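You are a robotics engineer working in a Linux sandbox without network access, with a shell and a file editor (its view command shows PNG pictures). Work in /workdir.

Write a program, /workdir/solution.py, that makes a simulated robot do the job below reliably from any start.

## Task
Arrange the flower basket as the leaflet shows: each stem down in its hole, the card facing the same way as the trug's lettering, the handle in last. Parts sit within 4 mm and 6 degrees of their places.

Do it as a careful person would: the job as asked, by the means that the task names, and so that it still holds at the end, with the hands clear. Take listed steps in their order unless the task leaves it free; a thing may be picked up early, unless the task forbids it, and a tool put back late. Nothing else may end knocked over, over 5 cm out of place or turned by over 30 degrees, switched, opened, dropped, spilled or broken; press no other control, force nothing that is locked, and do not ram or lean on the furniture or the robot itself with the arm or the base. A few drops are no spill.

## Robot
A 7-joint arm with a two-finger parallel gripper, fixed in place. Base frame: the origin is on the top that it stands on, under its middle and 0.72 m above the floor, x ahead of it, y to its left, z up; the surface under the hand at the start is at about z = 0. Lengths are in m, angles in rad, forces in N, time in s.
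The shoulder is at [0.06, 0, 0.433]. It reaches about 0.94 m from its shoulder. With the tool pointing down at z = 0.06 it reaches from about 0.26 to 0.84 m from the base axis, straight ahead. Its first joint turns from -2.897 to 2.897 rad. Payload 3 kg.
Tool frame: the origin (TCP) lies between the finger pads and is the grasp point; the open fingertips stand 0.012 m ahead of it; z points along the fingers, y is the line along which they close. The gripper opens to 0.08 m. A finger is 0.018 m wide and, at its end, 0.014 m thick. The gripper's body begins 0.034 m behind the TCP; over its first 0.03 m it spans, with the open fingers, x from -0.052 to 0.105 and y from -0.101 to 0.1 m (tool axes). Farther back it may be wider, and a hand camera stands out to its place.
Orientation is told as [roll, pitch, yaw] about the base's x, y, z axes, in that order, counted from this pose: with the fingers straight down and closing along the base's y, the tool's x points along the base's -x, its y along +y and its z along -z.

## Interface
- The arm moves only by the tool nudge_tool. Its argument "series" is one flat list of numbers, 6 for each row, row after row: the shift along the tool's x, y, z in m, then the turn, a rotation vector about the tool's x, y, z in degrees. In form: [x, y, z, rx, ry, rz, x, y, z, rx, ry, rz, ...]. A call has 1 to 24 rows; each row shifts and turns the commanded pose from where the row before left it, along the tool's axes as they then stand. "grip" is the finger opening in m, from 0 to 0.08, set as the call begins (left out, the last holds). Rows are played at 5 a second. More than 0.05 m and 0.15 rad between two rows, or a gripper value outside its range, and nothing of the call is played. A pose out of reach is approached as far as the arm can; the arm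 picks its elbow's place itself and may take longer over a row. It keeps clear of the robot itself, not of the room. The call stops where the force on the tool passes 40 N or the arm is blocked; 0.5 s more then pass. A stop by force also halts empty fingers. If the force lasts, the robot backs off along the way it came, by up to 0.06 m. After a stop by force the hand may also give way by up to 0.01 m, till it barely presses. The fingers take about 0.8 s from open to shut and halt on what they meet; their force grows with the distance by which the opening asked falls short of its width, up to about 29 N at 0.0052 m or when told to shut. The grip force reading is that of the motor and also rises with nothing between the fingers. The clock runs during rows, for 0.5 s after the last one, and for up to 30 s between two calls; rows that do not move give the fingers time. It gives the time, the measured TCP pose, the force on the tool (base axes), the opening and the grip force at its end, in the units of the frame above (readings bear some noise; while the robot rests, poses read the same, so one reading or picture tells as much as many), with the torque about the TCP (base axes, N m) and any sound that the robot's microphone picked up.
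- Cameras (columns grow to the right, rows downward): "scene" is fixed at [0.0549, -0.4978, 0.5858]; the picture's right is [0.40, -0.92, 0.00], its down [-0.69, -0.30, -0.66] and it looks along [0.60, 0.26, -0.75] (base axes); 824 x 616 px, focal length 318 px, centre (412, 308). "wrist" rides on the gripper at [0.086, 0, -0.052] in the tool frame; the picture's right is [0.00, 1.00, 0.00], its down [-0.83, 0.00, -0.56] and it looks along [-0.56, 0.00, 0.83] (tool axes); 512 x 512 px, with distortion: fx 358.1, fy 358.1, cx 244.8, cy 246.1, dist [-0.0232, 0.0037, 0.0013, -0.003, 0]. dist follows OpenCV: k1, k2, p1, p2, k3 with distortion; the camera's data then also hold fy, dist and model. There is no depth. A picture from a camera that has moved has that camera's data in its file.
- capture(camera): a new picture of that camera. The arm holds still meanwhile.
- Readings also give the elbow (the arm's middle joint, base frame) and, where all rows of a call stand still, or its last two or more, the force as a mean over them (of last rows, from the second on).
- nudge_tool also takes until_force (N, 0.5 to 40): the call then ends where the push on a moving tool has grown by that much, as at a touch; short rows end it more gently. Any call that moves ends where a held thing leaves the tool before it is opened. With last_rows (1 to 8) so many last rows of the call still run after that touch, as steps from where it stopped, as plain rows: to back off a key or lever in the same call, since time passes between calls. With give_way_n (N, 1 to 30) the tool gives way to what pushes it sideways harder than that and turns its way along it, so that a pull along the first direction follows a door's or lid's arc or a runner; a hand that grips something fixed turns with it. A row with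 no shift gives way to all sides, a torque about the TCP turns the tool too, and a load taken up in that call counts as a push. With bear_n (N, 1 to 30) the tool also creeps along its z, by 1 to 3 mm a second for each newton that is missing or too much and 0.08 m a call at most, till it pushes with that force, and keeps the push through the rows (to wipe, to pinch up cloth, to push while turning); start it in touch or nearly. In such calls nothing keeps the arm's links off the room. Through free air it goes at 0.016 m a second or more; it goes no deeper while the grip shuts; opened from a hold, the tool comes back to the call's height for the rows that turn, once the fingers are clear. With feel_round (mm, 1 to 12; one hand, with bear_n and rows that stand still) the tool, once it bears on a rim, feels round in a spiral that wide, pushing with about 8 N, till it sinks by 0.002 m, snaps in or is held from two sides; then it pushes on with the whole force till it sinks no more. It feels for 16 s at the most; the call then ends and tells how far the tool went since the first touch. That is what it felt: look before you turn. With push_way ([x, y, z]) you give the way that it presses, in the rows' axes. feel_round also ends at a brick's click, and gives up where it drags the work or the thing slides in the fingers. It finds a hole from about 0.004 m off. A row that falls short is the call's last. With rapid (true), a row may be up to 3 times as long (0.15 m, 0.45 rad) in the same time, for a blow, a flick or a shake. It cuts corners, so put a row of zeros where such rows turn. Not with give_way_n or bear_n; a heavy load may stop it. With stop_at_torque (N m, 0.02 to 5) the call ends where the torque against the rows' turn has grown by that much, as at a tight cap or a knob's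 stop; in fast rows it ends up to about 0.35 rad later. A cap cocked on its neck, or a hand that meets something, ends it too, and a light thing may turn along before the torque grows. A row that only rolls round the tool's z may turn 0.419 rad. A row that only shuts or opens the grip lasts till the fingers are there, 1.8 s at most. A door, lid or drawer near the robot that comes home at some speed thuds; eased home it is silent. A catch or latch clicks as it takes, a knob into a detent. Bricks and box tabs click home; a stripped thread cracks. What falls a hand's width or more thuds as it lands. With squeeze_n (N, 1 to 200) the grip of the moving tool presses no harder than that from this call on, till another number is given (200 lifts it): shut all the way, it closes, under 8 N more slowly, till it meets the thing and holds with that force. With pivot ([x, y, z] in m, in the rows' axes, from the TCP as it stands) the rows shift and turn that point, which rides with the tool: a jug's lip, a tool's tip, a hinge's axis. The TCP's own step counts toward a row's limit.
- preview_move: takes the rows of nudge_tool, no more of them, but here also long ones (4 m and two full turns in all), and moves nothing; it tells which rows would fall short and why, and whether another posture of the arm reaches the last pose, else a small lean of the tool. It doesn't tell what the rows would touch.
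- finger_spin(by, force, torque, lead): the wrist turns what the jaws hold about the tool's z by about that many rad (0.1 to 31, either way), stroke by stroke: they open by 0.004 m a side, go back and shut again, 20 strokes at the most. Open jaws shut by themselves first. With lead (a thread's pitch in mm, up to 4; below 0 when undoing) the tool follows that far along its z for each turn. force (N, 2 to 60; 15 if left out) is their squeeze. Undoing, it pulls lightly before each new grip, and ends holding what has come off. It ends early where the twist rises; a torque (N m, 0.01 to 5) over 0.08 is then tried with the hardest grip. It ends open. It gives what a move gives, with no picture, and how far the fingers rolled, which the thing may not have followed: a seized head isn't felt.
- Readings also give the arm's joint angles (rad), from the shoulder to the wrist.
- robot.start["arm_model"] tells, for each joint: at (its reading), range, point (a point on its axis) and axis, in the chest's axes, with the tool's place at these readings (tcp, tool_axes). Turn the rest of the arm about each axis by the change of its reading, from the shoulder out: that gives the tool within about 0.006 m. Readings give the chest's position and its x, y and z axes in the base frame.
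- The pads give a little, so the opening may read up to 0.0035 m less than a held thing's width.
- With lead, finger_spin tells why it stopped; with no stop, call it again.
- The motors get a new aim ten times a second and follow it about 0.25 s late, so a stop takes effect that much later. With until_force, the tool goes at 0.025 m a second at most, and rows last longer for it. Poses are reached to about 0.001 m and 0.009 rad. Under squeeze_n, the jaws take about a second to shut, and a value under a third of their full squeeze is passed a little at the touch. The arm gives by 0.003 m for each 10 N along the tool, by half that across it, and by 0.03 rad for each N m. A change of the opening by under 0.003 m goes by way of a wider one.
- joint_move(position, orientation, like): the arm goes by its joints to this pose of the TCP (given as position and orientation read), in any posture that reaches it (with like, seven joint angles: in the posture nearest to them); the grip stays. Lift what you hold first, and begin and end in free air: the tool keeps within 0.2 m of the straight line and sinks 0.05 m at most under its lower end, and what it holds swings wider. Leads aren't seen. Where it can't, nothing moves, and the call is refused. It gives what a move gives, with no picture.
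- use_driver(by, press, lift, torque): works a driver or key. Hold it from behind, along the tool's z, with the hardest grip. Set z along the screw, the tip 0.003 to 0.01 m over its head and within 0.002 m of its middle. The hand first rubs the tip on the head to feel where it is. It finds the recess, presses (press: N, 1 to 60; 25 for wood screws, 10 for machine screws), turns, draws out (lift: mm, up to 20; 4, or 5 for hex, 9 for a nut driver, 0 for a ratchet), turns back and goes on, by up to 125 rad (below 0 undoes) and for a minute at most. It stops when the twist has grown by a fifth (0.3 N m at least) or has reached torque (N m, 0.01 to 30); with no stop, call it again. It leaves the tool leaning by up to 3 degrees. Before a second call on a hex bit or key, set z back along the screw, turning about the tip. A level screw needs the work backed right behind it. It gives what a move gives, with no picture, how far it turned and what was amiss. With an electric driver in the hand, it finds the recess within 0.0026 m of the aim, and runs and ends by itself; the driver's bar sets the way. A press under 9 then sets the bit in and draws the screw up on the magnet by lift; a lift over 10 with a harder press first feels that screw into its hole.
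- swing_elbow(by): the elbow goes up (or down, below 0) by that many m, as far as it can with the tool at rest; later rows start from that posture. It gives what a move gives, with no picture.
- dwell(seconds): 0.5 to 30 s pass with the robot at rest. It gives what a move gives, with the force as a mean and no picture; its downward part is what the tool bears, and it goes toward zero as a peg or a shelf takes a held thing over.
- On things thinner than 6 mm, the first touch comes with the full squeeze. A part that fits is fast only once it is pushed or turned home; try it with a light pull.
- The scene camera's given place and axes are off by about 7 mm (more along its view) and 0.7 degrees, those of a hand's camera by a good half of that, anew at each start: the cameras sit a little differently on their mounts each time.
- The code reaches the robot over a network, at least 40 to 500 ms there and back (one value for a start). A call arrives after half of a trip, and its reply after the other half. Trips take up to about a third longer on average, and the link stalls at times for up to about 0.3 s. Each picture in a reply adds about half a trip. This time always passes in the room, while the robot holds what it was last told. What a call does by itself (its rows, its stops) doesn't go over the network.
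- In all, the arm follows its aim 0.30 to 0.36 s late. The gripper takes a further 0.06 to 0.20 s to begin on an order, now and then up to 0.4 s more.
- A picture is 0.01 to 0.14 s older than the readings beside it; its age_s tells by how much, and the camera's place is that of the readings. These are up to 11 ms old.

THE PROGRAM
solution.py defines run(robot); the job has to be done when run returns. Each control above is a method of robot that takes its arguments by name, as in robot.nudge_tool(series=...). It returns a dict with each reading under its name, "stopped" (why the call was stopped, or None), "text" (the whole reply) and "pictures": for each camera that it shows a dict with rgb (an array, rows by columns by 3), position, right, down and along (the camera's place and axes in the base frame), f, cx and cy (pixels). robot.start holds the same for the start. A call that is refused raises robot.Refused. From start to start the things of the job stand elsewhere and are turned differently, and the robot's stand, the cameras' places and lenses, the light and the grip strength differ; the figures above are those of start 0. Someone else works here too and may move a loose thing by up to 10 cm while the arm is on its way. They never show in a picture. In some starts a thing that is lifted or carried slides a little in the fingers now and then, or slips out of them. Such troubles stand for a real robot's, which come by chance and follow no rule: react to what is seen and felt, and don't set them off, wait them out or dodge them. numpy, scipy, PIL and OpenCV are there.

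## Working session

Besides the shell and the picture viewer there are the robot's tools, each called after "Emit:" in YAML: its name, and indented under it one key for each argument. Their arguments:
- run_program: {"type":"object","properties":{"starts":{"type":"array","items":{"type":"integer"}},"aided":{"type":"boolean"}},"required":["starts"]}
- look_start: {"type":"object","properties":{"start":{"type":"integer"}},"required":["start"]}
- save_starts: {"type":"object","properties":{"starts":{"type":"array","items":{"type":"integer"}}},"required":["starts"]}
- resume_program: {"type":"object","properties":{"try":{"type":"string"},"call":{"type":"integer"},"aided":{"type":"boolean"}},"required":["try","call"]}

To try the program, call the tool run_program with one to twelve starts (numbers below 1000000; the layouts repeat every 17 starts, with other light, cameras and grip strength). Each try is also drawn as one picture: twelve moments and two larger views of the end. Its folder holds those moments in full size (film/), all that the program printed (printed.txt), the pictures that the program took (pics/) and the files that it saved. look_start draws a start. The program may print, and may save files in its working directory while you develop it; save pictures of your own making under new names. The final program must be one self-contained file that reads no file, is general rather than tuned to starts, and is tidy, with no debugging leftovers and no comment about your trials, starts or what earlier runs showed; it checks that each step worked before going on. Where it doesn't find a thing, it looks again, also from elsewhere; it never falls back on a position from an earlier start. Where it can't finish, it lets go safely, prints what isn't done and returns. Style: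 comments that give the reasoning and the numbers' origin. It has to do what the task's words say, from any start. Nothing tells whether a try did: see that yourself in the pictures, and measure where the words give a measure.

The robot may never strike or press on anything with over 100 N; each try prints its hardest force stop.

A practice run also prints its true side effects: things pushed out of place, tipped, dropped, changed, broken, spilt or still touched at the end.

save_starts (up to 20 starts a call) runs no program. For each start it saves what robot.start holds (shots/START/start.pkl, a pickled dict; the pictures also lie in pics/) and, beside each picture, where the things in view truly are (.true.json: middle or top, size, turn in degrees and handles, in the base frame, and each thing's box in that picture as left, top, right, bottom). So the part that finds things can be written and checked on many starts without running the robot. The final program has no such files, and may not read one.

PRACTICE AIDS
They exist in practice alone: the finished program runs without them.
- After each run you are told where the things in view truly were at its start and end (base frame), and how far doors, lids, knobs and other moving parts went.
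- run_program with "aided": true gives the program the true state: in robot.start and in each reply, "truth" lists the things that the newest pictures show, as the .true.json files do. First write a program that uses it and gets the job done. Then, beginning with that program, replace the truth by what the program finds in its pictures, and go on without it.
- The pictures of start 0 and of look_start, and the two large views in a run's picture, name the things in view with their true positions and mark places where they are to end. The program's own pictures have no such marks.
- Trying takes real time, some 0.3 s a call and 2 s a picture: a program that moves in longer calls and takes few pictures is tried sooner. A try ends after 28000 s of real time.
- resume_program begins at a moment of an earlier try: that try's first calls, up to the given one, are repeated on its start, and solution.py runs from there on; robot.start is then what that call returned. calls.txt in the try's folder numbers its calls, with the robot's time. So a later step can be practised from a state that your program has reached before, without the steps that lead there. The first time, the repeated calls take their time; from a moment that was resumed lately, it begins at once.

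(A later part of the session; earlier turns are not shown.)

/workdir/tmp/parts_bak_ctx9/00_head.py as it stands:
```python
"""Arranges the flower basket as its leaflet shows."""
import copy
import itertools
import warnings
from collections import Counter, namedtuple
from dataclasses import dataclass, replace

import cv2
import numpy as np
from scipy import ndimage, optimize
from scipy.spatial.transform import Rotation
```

```bash
cd /workdir; ls; wc -l parts/*; cat dev/mk.sh; cat dev/ed.py; cat dev/x_log.py; cat dev/x_run.py
```

```text
dev
parts
pics
runs
shots
solution.py
start0
tmp
    14 parts/00_head.py
   116 parts/10_geometry.py
   159 parts/20_clearance.py
   389 parts/30_arm.py
   116 parts/40_picture.py
    44 parts/50_table.py
    53 parts/60_look.py
   218 parts/65_things.py
   124 parts/70_fit.py
   160 parts/72_search.py
    47 parts/75_room.py
   381 parts/80_world.py
    97 parts/82_basket.py
   284 parts/85_plan.py
    71 parts/88_gauge.py
   227 parts/90_hand.py
   194 parts/95_job.py
    13 parts/99_run.py
  2707 total
#!/bin/bash
# usage: mk.sh [extra files]  -> solution.py from parts + extras
cd /workdir; cat parts/*.py "$@" > solution.py; python3 -c "import ast;ast.parse(open('solution.py').read())" && wc -l solution.py
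def sub(f,a,b,n=1):
    f=f if '/' in f else '/workdir/parts/'+f
    s=open(f).read(); assert a in s,(f,a); open(f,'w').write(s.replace(a,b) if n==0 else s.replace(a,b,n))
def between(f,a,b,new):
    f=f if '/' in f else '/workdir/parts/'+f
    s=open(f).read(); i=s.index(a); j=len(s) if b is None else s.index(b,i); open(f,'w').write(s[:i]+new+s[j:])


# ---- development only ----
import pickle as _pickle, time as _time, traceback as _tb
np.set_printoptions(suppress=True,precision=4,linewidth=200)
_LOG=open('log.txt','w'); _S=dict(t=0.0,truth=[],calls=0,pics=[])
_MID={'trug':(0,0,.025),'brick':(0,0,.029),'flower board':(0,0,.017),'handle board':(0,0,.018),'leaflet':(0,.0965,.133),'handle':(0,0,.101),'card':(0,0,.037),'red rose':(0,0,.036),'pink rose':(0,0,.036),'daisy':(0,0,.054),'sunflower':(0,0,.071),'lavender':(0,0,.0725)}
_KEY={'handle':'cane','red rose':'red ch','pink rose':'pink ch','daisy':'daisy','sunflower':'sunfl','lavender':'lavender'}
def _vs(th):
    n=th.kind.name; c=carry(th.frame,_MID[n]); L=[t for t in _S['truth'] if _KEY.get(n,n) in t['name']]
    s='<%s %s z%s'%(n,np.round(c,3),np.round(th.frame[:3,2],2))
    if L:
        t=min(L,key=lambda t:norm(c-t['centre'])); e=1000*(c-t['centre'])
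        s+=' err%s'%np.round(e,1) if norm(e)<40 else ' FALSE?'
        s+=' dtilt%.0f'%(np.degrees(np.arccos(np.clip(th.frame[2,2],-1,1)))-t.get('tilt',0))
        if n in('trug','brick','card','handle','leaflet') or 'board' in n: s+=' dyaw%.1f'%((np.degrees(yaw_of(th.frame))-t['yaw']+180)%360-180)
    return s+'>'
def note(*words):
    def f(w):
        if isinstance(w,Thing): return _vs(w)
        if isinstance(w,(float,np.floating)): return '%.3g'%w
        return str(w)
    print('[%d|%.0f|%.0f]'%(_S['calls'],_S['t'],_time.process_time()),*map(f,words),file=_LOG,flush=True)
class _Spy:
    def __init__(s,robot): s.r=robot; s.Refused=robot.Refused; s.start=robot.start; s._take(robot.start)
    def _take(s,o):
        _S['t']=o.get('time',_S['t']) or _S['t']
        new=o.get('truth') or []
        names=[t['name'] for t in new]
        old=[u for u in _S['truth'] if u['name'] not in names or ('chenille' in u['name'] and 'sunfl' not in u['name'] and names.count(u['name'])<2 and all(t['name']!=u['name'] or norm(np.subtract(t['centre'],u['centre']))>0.004 for t in new))]
        _S['truth']=list(new)+old[:40]
    def __getattr__(s,name):
        def call(**k):
            _S['calls']+=1
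            try: o=getattr(s.r,name)(**k)
            except s.r.Refused as e:
                note('REFUSED',name,str(e)[:150],{a:np.round(b,3) for a,b in k.items() if a!='series'}); raise
            s._take(o)
            if name=='joint_move' and np.abs(np.subtract(o['joint angles'],k['like'])).max()>0.15: note('  POSTURE off',np.round(np.subtract(o['joint angles'],k['like']),2))
            if o.get('stopped'): note('  stopped',name,str(o['stopped'])[:90],o.get('wrist_force'))
            if o.get('sound') or 'thud' in o.get('text',''): note('  SOUND',[l for l in o.get('text','').split('\n') if 'thud' in l or 'sound' in l])
            return o
        return call
_snap=Eyes.shoot
def _snap2(self):
    p=_snap(self); p.call=_S['calls']; _S['pics'].append(dict(call=p.call,tool=self.arm.tool,width=self.arm.width,joints=self.arm.joints,truth=_S['truth'],held=self.held)); return p
Eyes.shoot=_snap2
def _dump(world,name):
    _pickle.dump(dict(things=[(t.kind.name,t.frame) for t in world.things],walls=tuple(world.walls),error=world.eyes.wrist.error,balance=world.eyes.wrist.balance,pics=_S['pics'],truth=_S['truth'],joints=world.arm.joints,call=_S['calls']),open(name,'wb'))

def nm(h):
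    H=h.tool; lean=np.degrees(np.arccos(np.clip(-H[2,2],-1,1)))*(1 if H[2,0]<1e-6 else -1)
    return ('rim' if abs(H[2,1])>0.95 else '%d'%round(lean))+'/w%.0f/z%.0f/o%.0f%s'%(1000*h.width,1000*h.point[2],1000*h.opening,'R'*h.rough)
def _key(start): return '%.4f %.4f %.3f'%(start['position'][0],start['position'][1],start['pictures']['wrist']['f'])
def run(robot):
    robot=_Spy(robot); job=Job(robot); world=job.world
    try:
        C=_pickle.loads(_CACHE).get(_key(robot.start)) if '_CACHE' in globals() else None
        if C:
            K={k.name:k for k in (*PARTS,TRUG,RACK,BOARD,LEAFLET)}
            world.things=[Thing(K[n],np.array(f)) for n,f in C['things']]; world.walls=Shape([(np.array(a),np.array(b)) for a,b in C['walls']]); world.unseen=0.08
            job.eyes.wrist.error=np.array(C['error']); job.eyes.wrist.balance=np.array(C['balance'])
        else:
            world.survey(); _dump(world,'world.pkl')
        for t in world.things: note('START',t)
        job.build()
    except Exception as e: note(_tb.format_exc()); print('EXC',repr(e)[:100])
    try: job.finish()
    except Exception as e: note(_tb.format_exc()); print('EXC2',repr(e)[:100])
    for t in world.things: note('FINAL',t)
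    note('cpu',_time.process_time())
    print('undone',len(job.basket.undone()) if world.all_of(TRUG) else 12,'cpu %.0f'%_time.process_time(),'calls',_S['calls'])
    _dump(world,'end.pkl')
```

```bash
cd /workdir; cat parts/00_head.py parts/10_geometry.py parts/20_clearance.py
```

```text
"""Arranges the flower basket as its leaflet shows."""
import contextlib
import copy
import itertools
import warnings
from collections import Counter, namedtuple
from dataclasses import dataclass, replace

import cv2
import numpy as np
from scipy import ndimage
from scipy.spatial.distance import cdist
from scipy.spatial.transform import Rotation


# ---------------------------------------------------------------------------------------------
# Geometry. Poses are 4 x 4 matrices; most helpers also take stacks of them.
# ---------------------------------------------------------------------------------------------

UP = np.array([0.0, 0.0, 1.0])
TOOL_DOWN = np.diag([-1.0, 1.0, -1.0])  # the tool's axes at roll = pitch = yaw = 0


class Trouble(Exception):
    """The job cannot go on; the message says why."""


class Mishap(Exception):
    """A step went wrong but may be tried again, after a fresh look at some places."""

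    def __init__(self, message, *places):
        super().__init__(message)
        self.places = places


def norm(vectors):
    return np.sqrt(np.einsum("...i,...i", vectors, vectors))


def unit(vectors):
    vectors = np.asarray(vectors, float)
    return vectors / np.maximum(norm(vectors), 1e-12)[..., None]


def cheapest(costs):
    """The indices of the finite costs, lowest first."""
    return np.argsort(costs)[:np.isfinite(costs).sum()]


def heading(angle):
    """The level unit vector at this angle from the base's x."""
    return np.stack([np.cos(angle), np.sin(angle), np.zeros_like(angle, float)], -1)


def cone(*tilts, count=12):
    """Upward directions at these tilts from the vertical, count of them round each."""
    round_about = heading(np.arange(count) * 2 * np.pi / count)
    return np.concatenate([np.cos(tilt) * UP + np.sin(tilt) * round_about if tilt else UP[None]
                           for tilt in tilts])


def spin(vectors):
    """The rotation matrices of rotation vectors."""
    vectors = np.asarray(vectors, float)
    return Rotation.from_rotvec(vectors.reshape(-1, 3)).as_matrix().reshape(*vectors.shape, 3)


def turn_of(rotations):
    """The rotation vectors of rotation matrices."""
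    flat = Rotation.from_matrix(rotations.reshape(-1, 3, 3))
    return flat.as_rotvec().reshape(rotations.shape[:-1])


def pose(position=(0, 0, 0), rotation=np.eye(3)):
    position, rotation = np.asarray(position, float), np.asarray(rotation, float)
    result = np.zeros(np.broadcast_shapes(position.shape[:-1], rotation.shape[:-2]) + (4, 4))
    result[..., :3, :3], result[..., :3, 3], result[..., 3, 3] = rotation, position, 1
    return result


def flat_pose(x, y, yaw, z=0.0):
    return pose((x, y, z), spin(yaw * UP))


HALF_TURN = flat_pose(0, 0, np.pi)


def yaw_of(frame):
    return np.arctan2(frame[1, 0], frame[0, 0])


def inverse(frames):
    back = np.swapaxes(frames[..., :3, :3], -1, -2)
    return pose(-(back @ frames[..., :3, 3:])[..., 0], back)


def carry(frames, points):
    """Points given in a frame (or in each of a stack of frames), told in its parent's axes."""
    points = np.asarray(points, float)
    if frames.ndim == 2 or points.ndim == 1:
        return np.einsum("...ij,...j->...i", frames[..., :3, :3], points) + frames[..., :3, 3]
    return points @ np.swapaxes(frames[..., :3, :3], -1, -2) + frames[..., None, :3, 3]


def shifted(frames, offset):
    return pose(frames[..., :3, 3] + offset, frames[..., :3, :3])


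def gap_between(a, b):
    """How far apart two poses are: in m and in rad."""
    turn = turn_of(np.swapaxes(a[..., :3, :3], -1, -2) @ b[..., :3, :3])
    return norm(a[..., :3, 3] - b[..., :3, 3]), norm(turn)


def straight(start, end, step, turn):
    """Poses on the straight way to end, at most step and turn apart; start is left out."""
    length, angle = gap_between(start, end)
    count = int(max(1, np.ceil(length / step), np.ceil(angle / turn)))
    share = np.arange(1, count + 1)[:, None] / count
    whole = turn_of(start[:3, :3].T @ end[:3, :3])
    return pose(start[:3, 3] + share * (end[:3, 3] - start[:3, 3]),
                start[:3, :3] @ spin(share * whole))


def across(axis):
    """Two unit vectors square to axis and to each other; the first is level."""
    level = np.cross(UP, axis)
    first = unit(level) if norm(level) > 1e-6 else np.array([0.0, 1.0, 0.0])
    return first, np.cross(axis, first)


# ---------------------------------------------------------------------------------------------
# Clearance. Things are boxes and balls; the hand is boxes along its own axes, the arm balls.
# ---------------------------------------------------------------------------------------------

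NO_BALLS = np.zeros((0, 4))
Shape = namedtuple("Shape", "boxes balls", defaults=((), NO_BALLS))


def box(frame, low, high):
    """The box between two corners given in frame, as its middle's pose and its half sizes."""
    low, high = np.asarray(low, float), np.asarray(high, float)
    return frame @ pose((low + high) / 2), np.abs(high - low) / 2


def rod(start, end, radius):
    """A round bar as a row of balls (x, y, z, radius), a radius apart."""
    count = int(np.ceil(norm(np.subtract(end, start)) / radius)) + 1
    return np.column_stack([np.linspace(start, end, count), np.full(count, radius)])


def bounds(balls):
    """The middle and the radius of one ball round them all."""
    middle = balls[:, :3].mean(0)
    return middle, (norm(balls[:, :3] - middle) + balls[:, 3]).max()


def carry_balls(frame, balls):
    return np.column_stack([carry(frame, balls[:, :3]), balls[:, 3]])


# The hand as (low corner, high corner, room to leave), in the tool's axes. The spans are the
# data sheet's, split into parts as the scene camera shows them. The arm tracks to 1 mm and
# 0.01 rad, so the room grows from 1.5 mm at the fingers to 10 mm at the wrist.
HAND_PARTS = (
    ((-0.023, -0.102, -0.060), (0.023, 0.102, -0.034), 0.004),   # body, finger side
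    ((-0.032, -0.104, -0.125), (0.032, 0.104, -0.060), 0.006),   # body, flange side, cable
    ((-0.053, -0.020, -0.082), (-0.020, 0.020, -0.042), 0.004),  # box on its back
    ((0.074, -0.014, -0.082), (0.110, 0.014, -0.044), 0.004),    # camera
    ((0.020, -0.007, -0.100), (0.080, 0.007, -0.064), 0.004),    # camera's boom
    ((-0.046, -0.097, -0.150), (0.046, 0.046, -0.098), 0.008),   # last link with its buttons
    ((-0.046, -0.046, -0.260), (0.046, 0.046, -0.150), 0.010),   # wrist
)
# A finger as (half width, thickness, from z, to z): it thickens toward its root.
FINGER_PARTS = ((0.009, 0.0145, -0.009, 0.012), (0.010, 0.021, -0.020, -0.009),
                (0.0105, 0.027, -0.036, -0.020))
FINGER_ROOM = 0.0015
ARM_ROOM = 0.015
# The robot's own stand, as the scene camera shows it: foot, plate, the base's back, mast, and
# the base's round column.
STAND = Shape([box(np.eye(4), (-0.140, -0.125, 0.00), (0.125, 0.140, 0.07)),
               box(np.eye(4), (-0.200, -0.140, 0.07), (0.153, 0.218, 0.10)),
               box(np.eye(4), (-0.100, -0.097, 0.10), (0.050, 0.097, 0.20)),
               box(np.eye(4), (-0.190, 0.130, 0.10), (-0.110, 0.210, 1.20))],
              np.linspace((0.06, 0, 0.11, 0.078), (0.06, 0, 0.45, 0.06), 12))


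def slab(height):
    """All that is under a height."""
    return Shape([box(np.eye(4), (-3, -3, -1), (3, 3, height))])


def hand_boxes(opening, fingers=True, body=True):
    """Middles, half sizes and the room to leave, for the hand at a finger opening."""
    parts = list(HAND_PARTS) if body else []
    if fingers:
        parts += [((-half, side * opening / 2, low), (half, side * (opening / 2 + thick), high),
                   FINGER_ROOM) for side in (-1, 1) for half, thick, low, high in FINGER_PARTS]
    low, high, room = (np.array(column, float) for column in zip(*parts))
    return (low + high) / 2, np.abs(high - low) / 2, room


def outside(offsets, halves):
    """Signed distance from boxes, of points told from their middles along their axes."""
    excess = np.abs(offsets) - halves
    return norm(np.maximum(excess, 0)) + np.minimum(excess.max(-1), 0)


def boxes_apart(frames, halves, middles, own_halves):
    """Widest gap over the 15 separating axes between boxes at frames (n) and each of some
    boxes (m) that lie along the axes: n x m, below 0 where they overlap."""
    rotation = frames[:, :3, :3]
    slant = np.abs(rotation)
    offset = frames[:, None, :3, 3] - middles
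    gap = (np.abs(offset) - own_halves - (slant @ halves[..., None])[:, None, :, 0]).max(-1)
    gap = np.maximum(gap, (np.abs(offset @ rotation) - halves[:, None] - own_halves @ slant).max(-1))
    theirs = slant[:, :, [1, 2, 0]] * halves[:, None, [2, 0, 1]] \
        + slant[:, :, [2, 0, 1]] * halves[:, None, [1, 2, 0]]
    for i, j, k in ((0, 1, 2), (1, 2, 0), (2, 0, 1)):
        span = np.abs(offset[..., k, None] * rotation[:, None, j]
                      - offset[..., j, None] * rotation[:, None, k])
        ours = own_halves[:, j, None] * slant[:, None, k] + own_halves[:, k, None] * slant[:, None, j]
        length = np.sqrt(np.maximum(1 - rotation[:, None, i] ** 2, 0))
        edge = (span - ours - theirs[:, None, i]) / np.maximum(length, 1e-3)
        gap = np.maximum(gap, np.where(length > 1e-3, edge, -np.inf).max(-1))
    return gap


class Obstacles:
    """A set of shapes that the hand, the arm and what they hold must keep off."""

    FAR = 0.06  # gaps wider than this are all alike

    def __init__(self, shapes):
        self.shapes = list(shapes)
        boxes = [each for shape in self.shapes for each in shape.boxes]
        self.frames = np.array([frame for frame, _ in boxes]).reshape(-1, 4, 4)
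        self.halves = np.array([half for _, half in boxes]).reshape(-1, 3)
        self.back = inverse(self.frames)
        self.clusters = [(shape.balls, *bounds(shape.balls)) for shape in self.shapes if len(shape.balls)]

    def _from_boxes(self, points):
        """Distance of each point (n) from each box (m): n x m."""
        return outside(carry(self.back, points), self.halves[:, None]).T

    def point_gap(self, points):
        """Distance from each point to the nearest shape, up to FAR at least."""
        flat = points.reshape(-1, 3)
        gap = self._from_boxes(flat).min(1, initial=1.0)
        for balls, middle, size in self.clusters:
            near = np.flatnonzero(norm(flat - middle) - size < np.minimum(gap, 2.5 * self.FAR))
            if len(near):
                apart = cdist(flat[near], balls[:, :3]) - balls[:, 3]
                gap[near] = np.minimum(gap[near], apart.min(1))
        return gap.reshape(points.shape[:-1])

    def hand_gap(self, tools, hand, far=FAR):
        """What is left, beyond the room it needs, between the hand and the shapes at each pose."""
        middles, halves, room = hand
        gap, back = np.full(len(tools), far), inverse(tools)
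        # A ball of 0.19 m round the middle of the hand's body holds all of it.
        core, reach = carry(tools, (0.0, 0.0, -0.11)), 0.19 + far
        which, other = np.nonzero(self._from_boxes(core) < reach)
        apart = boxes_apart(back[which] @ self.frames[other], self.halves[other], middles, halves)
        np.minimum.at(gap, which, (apart - room).min(1))
        for balls, middle, size in self.clusters:
            if norm(core - middle).min(initial=9) > reach + size:
                continue
            rough = outside(carry(back, middle)[:, None] - middles, halves) - size - room
            which, part = np.nonzero(rough < gap[:, None])
            local = carry(back[which], balls[:, :3]) - middles[part, None]
            apart = (outside(local, halves[part, None]) - balls[:, 3]).min(1) - room[part]
            np.minimum.at(gap, which, apart)
        return gap

    def load_gap(self, tools, load):
        """The same for balls that ride with the tool."""
        gap = np.full(len(tools), self.FAR)
        for balls in np.array_split(load, len(load) // 40 + 1) if len(load) else []:
            middle, size = bounds(balls)
            near = self.point_gap(carry(tools, middle)) < size + gap
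            apart = self.point_gap(carry(tools[near], balls[:, :3])) - balls[:, 3]
            gap[near] = np.minimum(gap[near], apart.min(1))
        return gap

    def hides(self, eyes, points):
        """Whether the shapes hide each of some points from each eye: eyes x points."""
        ways, runs = unit(eyes[:, None] - points), np.geomspace(0.002, 0.22, 18)[:, None]
        return self.point_gap(points[:, None] + runs * ways[:, :, None]).min(-1) < 0
```

```bash
cd /workdir; cat parts/30_arm.py
```

```text
# ---------------------------------------------------------------------------------------------
# The arm: its kinematics, ways between poses, and the calls that move it.
# ---------------------------------------------------------------------------------------------

OPEN = 0.08
SWING_ROOMS = (0.025, 0.012)  # to leave round a move by the joints: as a rule, and in a tight corner
Exit = namedtuple("Exit", "length joints tool")


class Chain:
    """Forward and inverse kinematics from the arm model that the robot gives."""

    SPARE = 0.06  # rad to keep from a joint's ends; the model is good to about 0.01 rad

    def __init__(self, start):
        model = start["arm_model"]
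        chest = pose(start["chest position"], np.transpose(start["chest axes"]))
        self.rest = np.array(model["at"])
        self.low, self.high = np.transpose(model["range"])
        self.axes = unit(np.array(model["axis"]) @ chest[:3, :3].T)
        self.points = carry(chest, model["point"])
        self.tool = chest @ pose(model["tcp"], np.transpose(model["tool_axes"]))
        self.crosses = np.cross(np.eye(3), self.axes[:, None])
        # Balls round the links, each with the joint it rides on: upper arm, elbow, forearm,
        # wrist. The forearm's flat half and the wrist's cap lie on the right of the arm.
        shoulder, upper, elbow, wrist = self.points[1:5]
        left, along = self.axes[5], self.axes[4]
        self.links = [(2, rod((shoulder + upper) / 2, upper, 0.07)),
                      (3, rod(elbow - 0.05 * self.axes[3], elbow + 0.05 * self.axes[3], 0.07)),
                      (4, rod(wrist - 0.33 * along, wrist - 0.2 * along, 0.065)),
                      (4, rod(wrist - 0.2 * along - 0.05 * left, wrist - 0.08 * left, 0.045)),
                      (5, rod(wrist - 0.07 * left, wrist, 0.058))]

    def motions(self, joints):
        """How each link has moved from the model's posture: n x 7 poses."""
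        angle = (joints - self.rest)[..., None, None]
        rotation = np.eye(3) + np.sin(angle) * self.crosses \
            + (1 - np.cos(angle)) * (self.crosses @ self.crosses)
        result = pose(self.points - (rotation @ self.points[..., None])[..., 0], rotation)
        for joint in range(1, 7):
            result[:, joint] = result[:, joint - 1] @ result[:, joint]
        return result

    def forward(self, joints):
        return self.motions(joints)[:, 6] @ self.tool

    def link_balls(self, joints):
        moved = self.motions(joints)
        middles = np.concatenate([carry(moved[:, j], balls[:, :3]) for j, balls in self.links], 1)
        return middles, np.concatenate([balls[:, 3] for _, balls in self.links])

    def spare(self, joints):
        return np.minimum(joints - self.low, self.high - joints).min(-1)

    def strain(self, joints):
        """A cost that is low for postures with the elbow up and all joints off their ends."""
        near = np.maximum(0.45 - np.minimum(joints - self.low, self.high - joints), 0)
        return 6 * (near ** 2).sum(-1) + 0.12 * joints[..., 2] ** 2 + 0.04 * joints[..., 4] ** 2 \
            + 2 * np.maximum(0.7 - joints[..., 3], 0)

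    def solve(self, joints, tools, rounds, ease=0.0):
        """Damped least-squares steps toward the tool poses, and whether each got there. With
        ease the elbow also swings to less strain; without, it moves least, as the robot's does."""
        for _ in range(rounds):
            moved = self.motions(joints)
            now = moved[:, 6] @ self.tool
            axes = (moved[..., :3, :3] @ self.axes[..., None])[..., 0]
            points = (moved[..., :3, :3] @ self.points[..., None])[..., 0] + moved[..., :3, 3]
            # Turns count as the shift they cause 0.3 m away.
            columns = np.concatenate([np.cross(axes, now[:, None, :3, 3] - points), 0.3 * axes], -1)
            turn = turn_of(tools[:, :3, :3] @ np.swapaxes(now[:, :3, :3], 1, 2))
            error = np.concatenate([tools[:, :3, 3] - now[:, :3, 3], 0.3 * turn], -1)
            push = np.maximum(0.45 - (joints - self.low), 0) - np.maximum(0.45 - (self.high - joints), 0)
            wish = ease * (3 * push - joints * (0, 0, 0.12, 0, 0.04, 0, 0))
            rows = np.swapaxes(columns, 1, 2)
            damping = (2e-5 + 0.05 * (error ** 2).sum(-1))[:, None, None] * np.eye(6)
            wanted = error[..., None] - rows @ wish[..., None]
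            step = wish + (columns @ np.linalg.solve(rows @ columns + damping, wanted))[..., 0]
            step /= np.maximum(np.abs(step).max(-1, keepdims=True) / 0.5, 1)
            joints = np.clip(joints + step, self.low + self.SPARE, self.high - self.SPARE)
        length, angle = gap_between(self.forward(joints), tools)
        return joints, (length < 0.0015) & (angle < 0.01)

    def postures(self, tools, now):
        """Postures for each tool pose, from several first guesses: n x guesses x 7, and which hold."""
        shapes = np.array([(0, 0.2, 0, 2.2, 0, 0.8, 0), (0.6, 0.3, -0.7, 2.2, 1.2, 1.0, 0),
                           (-0.6, 0.3, 0.7, 2.2, -1.2, 1.0, 0), (0.9, 0.6, -1.2, 2.3, -1.3, 0.8, 0),
                           (-0.9, 0.6, 1.2, 2.3, 1.3, 0.8, 0)])
        wrist = carry(tools, (0.0, 0.0, -0.2)) - self.points[0]
        guess = np.tile(shapes, (len(tools), 1, 1))
        guess[..., 0] += np.arctan2(wrist[:, 1], wrist[:, 0])[:, None]
        guess = np.concatenate([guess, np.tile(now, (len(tools), 1, 1))], 1).reshape(-1, 7)
        goals = np.repeat(tools, len(shapes) + 1, 0)
        # The last joint starts at the roll that fits best, taken within its range.
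        left = np.swapaxes(self.forward(guess)[:, :3, :3], 1, 2) @ goals[:, :3, :3]
        roll = guess[:, 6] + np.arctan2(left[:, 1, 0] - left[:, 0, 1], left[:, 0, 0] + left[:, 1, 1])
        middle = (self.low[6] + self.high[6]) / 2
        guess[:, 6] = (roll - middle + np.pi) % (2 * np.pi) - np.pi + middle
        joints, _ = self.solve(np.clip(guess, self.low, self.high), goals, 22, ease=0.35)
        joints, good = self.solve(joints, goals, 5)
        return joints.reshape(len(tools), -1, 7), good.reshape(len(tools), -1)

    def track(self, joints, way):
        """The postures along a row of close poses, or None if the arm cannot follow it."""
        result, joints = [], joints[None]
        for tool in way:
            after, good = self.solve(joints, tool[None], 3)
            if not good[0] or np.abs(after - joints).max() > 0.45:
                return None
            joints = after
            result.append(joints[0])
        return np.array(result)


class Arm:
    """The robot, with its last readings and the pose that it was last told."""

    def __init__(self, robot):
        self.robot, self.chain = robot, Chain(robot.start)
        self.load = NO_BALLS  # what the hand holds, in the tool's axes
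        self.chance = np.random.default_rng(0)
        self._read(robot.start)
        self.aim, self.opening = self.tool, self.width

    def _read(self, reply):
        rotation = Rotation.from_euler("xyz", reply["orientation"]).as_matrix() @ TOOL_DOWN
        self.tool = pose(reply["position"], rotation)
        self.joints = np.array(reply["joint angles"])
        self.width, self.force = reply["grip_width"], np.array(reply["wrist_force"])
        self.stopped = reply["stopped"]

    # -- Calls ---------------------------------------------------------------------------------

    def _play(self, way, rest=1, **options):
        """Plays close poses as rows, then rests; tells whether the tool got there unhindered."""
        way = np.concatenate([way, np.repeat(way[-1:], rest, 0)])
        for first in range(0, len(way), 24):
            part = way[first:first + 24]
            steps = inverse(np.concatenate([self.aim[None], part[:-1]])) @ part
            rows = np.column_stack([steps[:, :3, 3], np.degrees(turn_of(steps[:, :3, :3]))])
            self._read(self.robot.nudge_tool(series=rows.round(6).ravel().tolist(), **options))
            self.aim = part[-1]
            if self.stopped:
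                break
        length, angle = gap_between(self.aim, self.tool)
        if self.stopped or length > 0.006 or angle > 0.04:
            self.aim = self.tool
            return False
        return True

    def line(self, *stops, step=0.035, **options):
        """Goes straight from stop to stop at step m a row (a row lasts 0.2 s)."""
        corners = [self.aim, *stops]
        turn = min(0.13, 4 * step)
        return self._play(np.concatenate([straight(a, b, step, turn)
                                          for a, b in zip(corners, corners[1:])]), **options)

    def shift(self, offset, **options):
        return self.line(shifted(self.aim, offset), **options)

    def trim(self, goal, point):
        """Brings the tool to goal, as judged at a point that rides with it. Joint friction leaves
        about 0.7 mm after any move, and a full correction overshoots, so it makes 70 % at a time."""
        for _ in range(4):
            at = carry(self.tool, point)
            shift, turn = carry(goal, point) - at, turn_of(goal[:3, :3] @ self.tool[:3, :3].T)
            if norm(shift * (1, 1, 0.5)) < 0.0004 and norm(turn) < 0.004:
                break
            self.line(pose(at + 0.7 * shift, spin(0.7 * turn)) @ pose(-at) @ self.aim)

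    def grip(self, opening, **options):
        """Sets the opening and waits for the fingers; returns the width that they then read."""
        self.opening = float(np.clip(opening, 0, OPEN))
        self._play(self.aim[None], rest=0, grip=self.opening, **options)
        return self.width

    def swing(self, joints, tool):
        """Goes by the joints to a pose; tells whether it got there in the posture asked."""
        with warnings.catch_warnings(action="ignore"):  # at a pitch of 90 degrees any roll will do
            angles = Rotation.from_matrix(tool[:3, :3] @ TOOL_DOWN).as_euler("xyz")
        try:
            self._read(self.robot.joint_move(position=tool[:3, 3].tolist(),
                                             orientation=angles.tolist(), like=joints.tolist()))
        except self.robot.Refused:
            return False
        arrived = not self.stopped and gap_between(tool, self.tool)[0] < 0.006
        self.aim = tool if arrived else self.tool
        return arrived

    # -- Ways ----------------------------------------------------------------------------------

    def body_gap(self, joints, obstacles):
        """What is left between the arm's links and the obstacles, beyond the room they need."""
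        middles, radii = self.chain.link_balls(joints)
        others = Obstacles(shape for shape in obstacles.shapes if shape is not STAND)
        gap = (others.point_gap(middles) - radii).min(1) - ARM_ROOM
        # Only the forearm and the wrist can swing down to the stand.
        far = len(self.chain.links[0][1]) + len(self.chain.links[1][1])
        to_stand = (Obstacles([STAND]).point_gap(middles[:, far:]) - radii[far:]).min(1)
        return np.minimum(gap, to_stand)

    def _gaps(self, tools, joints, obstacles):
        hand = hand_boxes(max(self.opening, self.width))
        return np.minimum.reduce([obstacles.hand_gap(tools, hand), self.body_gap(joints, obstacles),
                                  obstacles.load_gap(tools, self.load)])

    def _straight_way(self, joints, start, end, obstacles, room):
        """The posture after a straight move that keeps room from the obstacles, else None.
        Near an end that is itself closer than that, the move only has to come no closer."""
        way = np.concatenate([start[None], straight(start, end, 0.015, 0.08)])
        from_start, to_end = (norm(way[:, :3, 3] - each[:3, 3]) for each in (start, end))

        def keeps_off(gaps):
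            need = np.minimum(min(gaps[0], 0.001) + 0.06 * from_start, min(gaps[-1], 0.001) + 0.06 * to_end)
            return (gaps >= np.minimum(need - 0.001, room)).all()

        if not keeps_off(obstacles.hand_gap(way, hand_boxes(max(self.opening, self.width)))) \
                or not keeps_off(obstacles.load_gap(way, self.load)):
            return None
        postures = self.chain.track(joints, way)
        return postures[-1] if postures is not None and keeps_off(self.body_gap(postures, obstacles)) else None

    def _swing_clear(self, start, end, obstacles, room):
        count = int(np.abs(end - start).max() / (2 * room)) + 2  # a link's end goes up to 0.9 m a rad
        postures = np.linspace(start, end, count)
        return all(self._gaps(self.chain.forward(part), part, obstacles).min() > room
                   for part in (postures[len(postures) // 9::len(postures) // 4 + 1], postures))

    def _legs(self, start, end):
        """A swing as legs. The robot refuses one that strays 0.2 m from the line or dips 0.05 m,
        so those are split."""
        tools = self.chain.forward(np.linspace(start, end, 21))
        places = tools[:, :3, 3]
        if norm(places - np.linspace(places[0], places[-1], 21)).max() < 0.13 \
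                and places[:, 2].min() > min(places[0, 2], places[-1, 2]) - 0.03:
            return [(end, tools[-1])]
        return self._legs(start, (start + end) / 2) + self._legs((start + end) / 2, end)

    def holding(self, width, load):
        """The arm as it would be with another opening and load, to plan with."""
        other = copy.copy(self)
        other.opening, other.width, other.load = width, width, load
        return other

    def exits(self, joints, tool, obstacles, room=SWING_ROOMS[0]):
        """Yields the Exits to free air that lie straight from a pose, nearest first. Up is tried
        first, then back, then aslant."""
        inward = unit((self.chain.points[0] - tool[:3, 3]) * (1, 1, 0))
        inward *= np.clip(4 * norm((tool[:3, 3] - self.chain.points[0])[:2]) - 1.8, -0.4, 0.6)
        ways = unit([UP, UP - 0.4 * tool[:3, 2], UP + inward, -tool[:3, 2], *cone(0.6, 1.1, count=8)])
        hand = hand_boxes(max(self.opening, self.width))
        for length in (0.0, 0.07, 0.14, 0.22, 0.32):
            ends = shifted(tool, length * ways[:None if length else 1])
            ends = ends[np.minimum(obstacles.hand_gap(ends, hand), obstacles.load_gap(ends, self.load)) > room + 0.002]
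            for end in ends:
                after = self._straight_way(joints, tool, end, obstacles, 0.008)
                if after is not None and self._gaps(end[None], after[None], obstacles)[0] > room + 0.002:
                    yield Exit(length, after, end)
                    break

    def lowest(self, tool):
        """The height of the lowest point of the hand and its load at a pose."""
        middles, halves, _ = hand_boxes(max(self.opening, self.width))
        return tool[2, 3] + min((middles @ tool[2, :3] - halves @ np.abs(tool[2, :3])).min(),
                                (self.load[:, :3] @ tool[2, :3] - self.load[:, 3]).min(initial=0))

    def withdraw(self, obstacles, height=0.0):
        """Goes straight out to free air, and on up, if it can, till the hand is well over a height."""
        _, joints, end = next(self.exits(self.joints, self.aim, obstacles), (0, self.joints, self.aim))
        stops, lack = [end], height + 0.04 - self.lowest(end)
        for rise in np.array([1, 0.6, 0.3] if lack > 0.005 and height else []) * lack:
            after = self._straight_way(joints, end, shifted(end, rise * UP), obstacles, 0.012)
            if after is not None and self.chain.strain(after) < self.chain.strain(joints) + 0.4 \
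                    and self._gaps(shifted(end, rise * UP)[None], after[None], obstacles)[0] > 0.027:
                stops.append(shifted(end, rise * UP))
                break
        if gap_between(self.aim, stops[-1])[0] > 0.001:
            self.line(*stops, step=0.025)

    def _branches(self, tree, other, obstacles, room):
        """New ways for a tree of ways, roomiest first. Each goes on from the nearest way's end
        toward one of the other tree's ends, or toward a posture with the hand high."""
        ends, theirs = (np.array([way[-1] for way in each]) for each in (tree, other))
        aims = np.concatenate([each[self.chance.integers(len(each), size=12)] for each in (ends, theirs)])
        aims[::2, 1:6] = -0.3, 0, 2.2, 0, 1.2
        aims += self.chance.normal(0, 0.4, aims.shape)
        aims = np.clip(aims, self.chain.low + 0.1, self.chain.high - 0.1)
        nearest = norm(aims[:, None] - ends).argmin(1)
        steps = aims - ends[nearest]
        steps *= 1.8 * room / np.abs(steps).max(1, keepdims=True)
        rays = ends[nearest, None] + np.arange(1, 11)[:, None] * steps[:, None]
        flat = rays.reshape(-1, 7)
        gaps = self._gaps(self.chain.forward(flat), flat, obstacles).reshape(len(rays), -1)
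        gaps[self.chain.spare(rays) < 0.05] = -1
        last = np.cumprod(gaps > room, 1).sum(1) - 1
        return [tree[nearest[index]] + [rays[index, last[index]]]
                for index in np.argsort(-gaps[np.arange(len(rays)), last]) if last[index] > 1]

    def _roam(self, firsts, lasts, obstacles, room):
        """Postures to swing through from one of firsts to one of lasts, or None. Random trees
        grow from both sides till they meet; then the way's corners are cut."""
        trees = [[[each] for each in side] for side in (firsts, lasts)]
        for side in (0, 1) * 15:
            tree, other = trees[side], trees[1 - side]
            new = self._branches(tree, other, obstacles, room)
            tree += new
            for way in new[:3]:
                meets = min(other, key=lambda each: norm(each[-1] - way[-1]))
                if self._swing_clear(way[-1], meets[-1], obstacles, room):
                    whole, kept = (way + meets[::-1])[::1 - 2 * side], [0]
                    while kept[-1] < len(whole) - 1:
                        kept += [next((later for later in range(len(whole) - 1, kept[-1] + 1, -1)
                                       if self._swing_clear(whole[kept[-1]], whole[later], obstacles, room)),
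                                      kept[-1] + 1)]
                    return [whole[index] for index in kept]
        return None

    def route(self, joints, tool, obstacles, onward=()):
        """Legs to a pose, each (posture or None for a straight move, pose); None if there is no
        way. A straight move is taken if the arm can also follow the onward poses after it."""
        length, angle = gap_between(self.aim, tool)
        if length < 0.35 and angle < 1.7:
            after = self._straight_way(self.joints, self.aim, tool, obstacles, 0.012)
            if after is not None and self.chain.strain(after) < self.chain.strain(joints) + 0.3 \
                    and self.follows(after, [tool, *onward], obstacles) is not None:
                return [(None, tool)]
        for room in SWING_ROOMS:
            sides = [list(self.exits(*each, obstacles, room)) for each in ((self.joints, self.aim), (joints, tool))]
            pairs = sorted(itertools.product(*sides), key=lambda pair: pair[0].length + pair[1].length)
            way = next(([out.joints, into.joints] for out, into in pairs
                        if self._swing_clear(out.joints, into.joints, obstacles, room)), None)
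            if pairs and not way:
                way = self._roam(*([each.joints for each in side] for side in sides), obstacles, room)
            if way:
                out, into = next((out, into) for out, into in pairs if out.joints is way[0] and into.joints is way[-1])
                legs = [leg for a, b in zip(way, way[1:]) for leg in self._legs(a, b)]
                return [(None, out.tool)] * (out.length > 0) + legs[:-1] + [(into.joints, into.tool)] \
                    + [(None, tool)] * (into.length > 0)
        return None

    def follows(self, joints, stops, obstacles):
        """The posture after going straight through some stops with the links clear, else None."""
        way = [stops[0][None]] + [straight(a, b, 0.02, 0.1) for a, b in zip(stops, stops[1:])]
        postures = self.chain.track(joints, np.concatenate(way))
        return postures[-1] if postures is not None and self.body_gap(postures, obstacles).min() > 0 else None

    def travel(self, legs, obstacles):
        """Goes along a route; tells whether it got to the end. Where the robot will not swing, as
        close to itself or to the table, the tool goes as much of that way in rows as it can."""
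        for joints, tool in legs:
            if not (self.line(tool) if joints is None else self.swing(joints, tool)):
                if joints is not None and not self.stopped:
                    tools = self.chain.forward(np.linspace(self.joints, joints, 13))[1:]
                    count = next((count for count in (12, 8, 5, 3)
                                  if self.follows(self.joints, [self.aim, *tools[:count]], obstacles) is not None), 0)
                    if count:
                        self.line(*tools[:count])
                return False
        return True

    def reachable(self, tools, obstacles, effort=0.1):
        """For each pose the best posture and its cost (infinite where there is none)."""
        joints, good = self.chain.postures(tools, self.joints)
        cost = self.chain.strain(joints) + effort * np.abs(joints - self.joints).max(-1)
        gap = np.full(good.shape, -1.0)
        gap[good] = self.body_gap(joints[good], obstacles)
        cost = np.where(gap > 0, cost + 20 * np.maximum(0.02 - gap, 0), np.inf)
        best = cost.argmin(1)
        return joints[np.arange(len(tools)), best], cost.min(1)

    def go_to_any(self, tools, costs, obstacles, height):
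        """Goes to the cheapest of some poses that is clear, within reach and over a height, if
        there is one. It keeps over that height on the way too, unless it cannot rise to it."""
        wider = Obstacles(obstacles.shapes + [slab(height)])
        self.withdraw(obstacles, height)
        on_the_way = wider if self.lowest(self.aim) > height + 0.03 else obstacles
        gap = np.minimum(wider.hand_gap(tools, hand_boxes(max(self.opening, self.width))),
                         wider.load_gap(tools, self.load))
        costs = np.where(gap > 0.015, costs + 10 * np.maximum(0.03 - gap, 0), np.inf)
        order = cheapest(costs)
        for first in range(0, min(len(order), 400), 80):
            batch = order[first:first + 80]
            joints, strain = self.reachable(tools[batch], wider)
            for best in cheapest(costs[batch] + strain)[:3]:
                legs = self.route(joints[best], tools[batch[best]], on_the_way)
                if legs is not None and self.travel(legs, on_the_way):
                    return True
        return False
```

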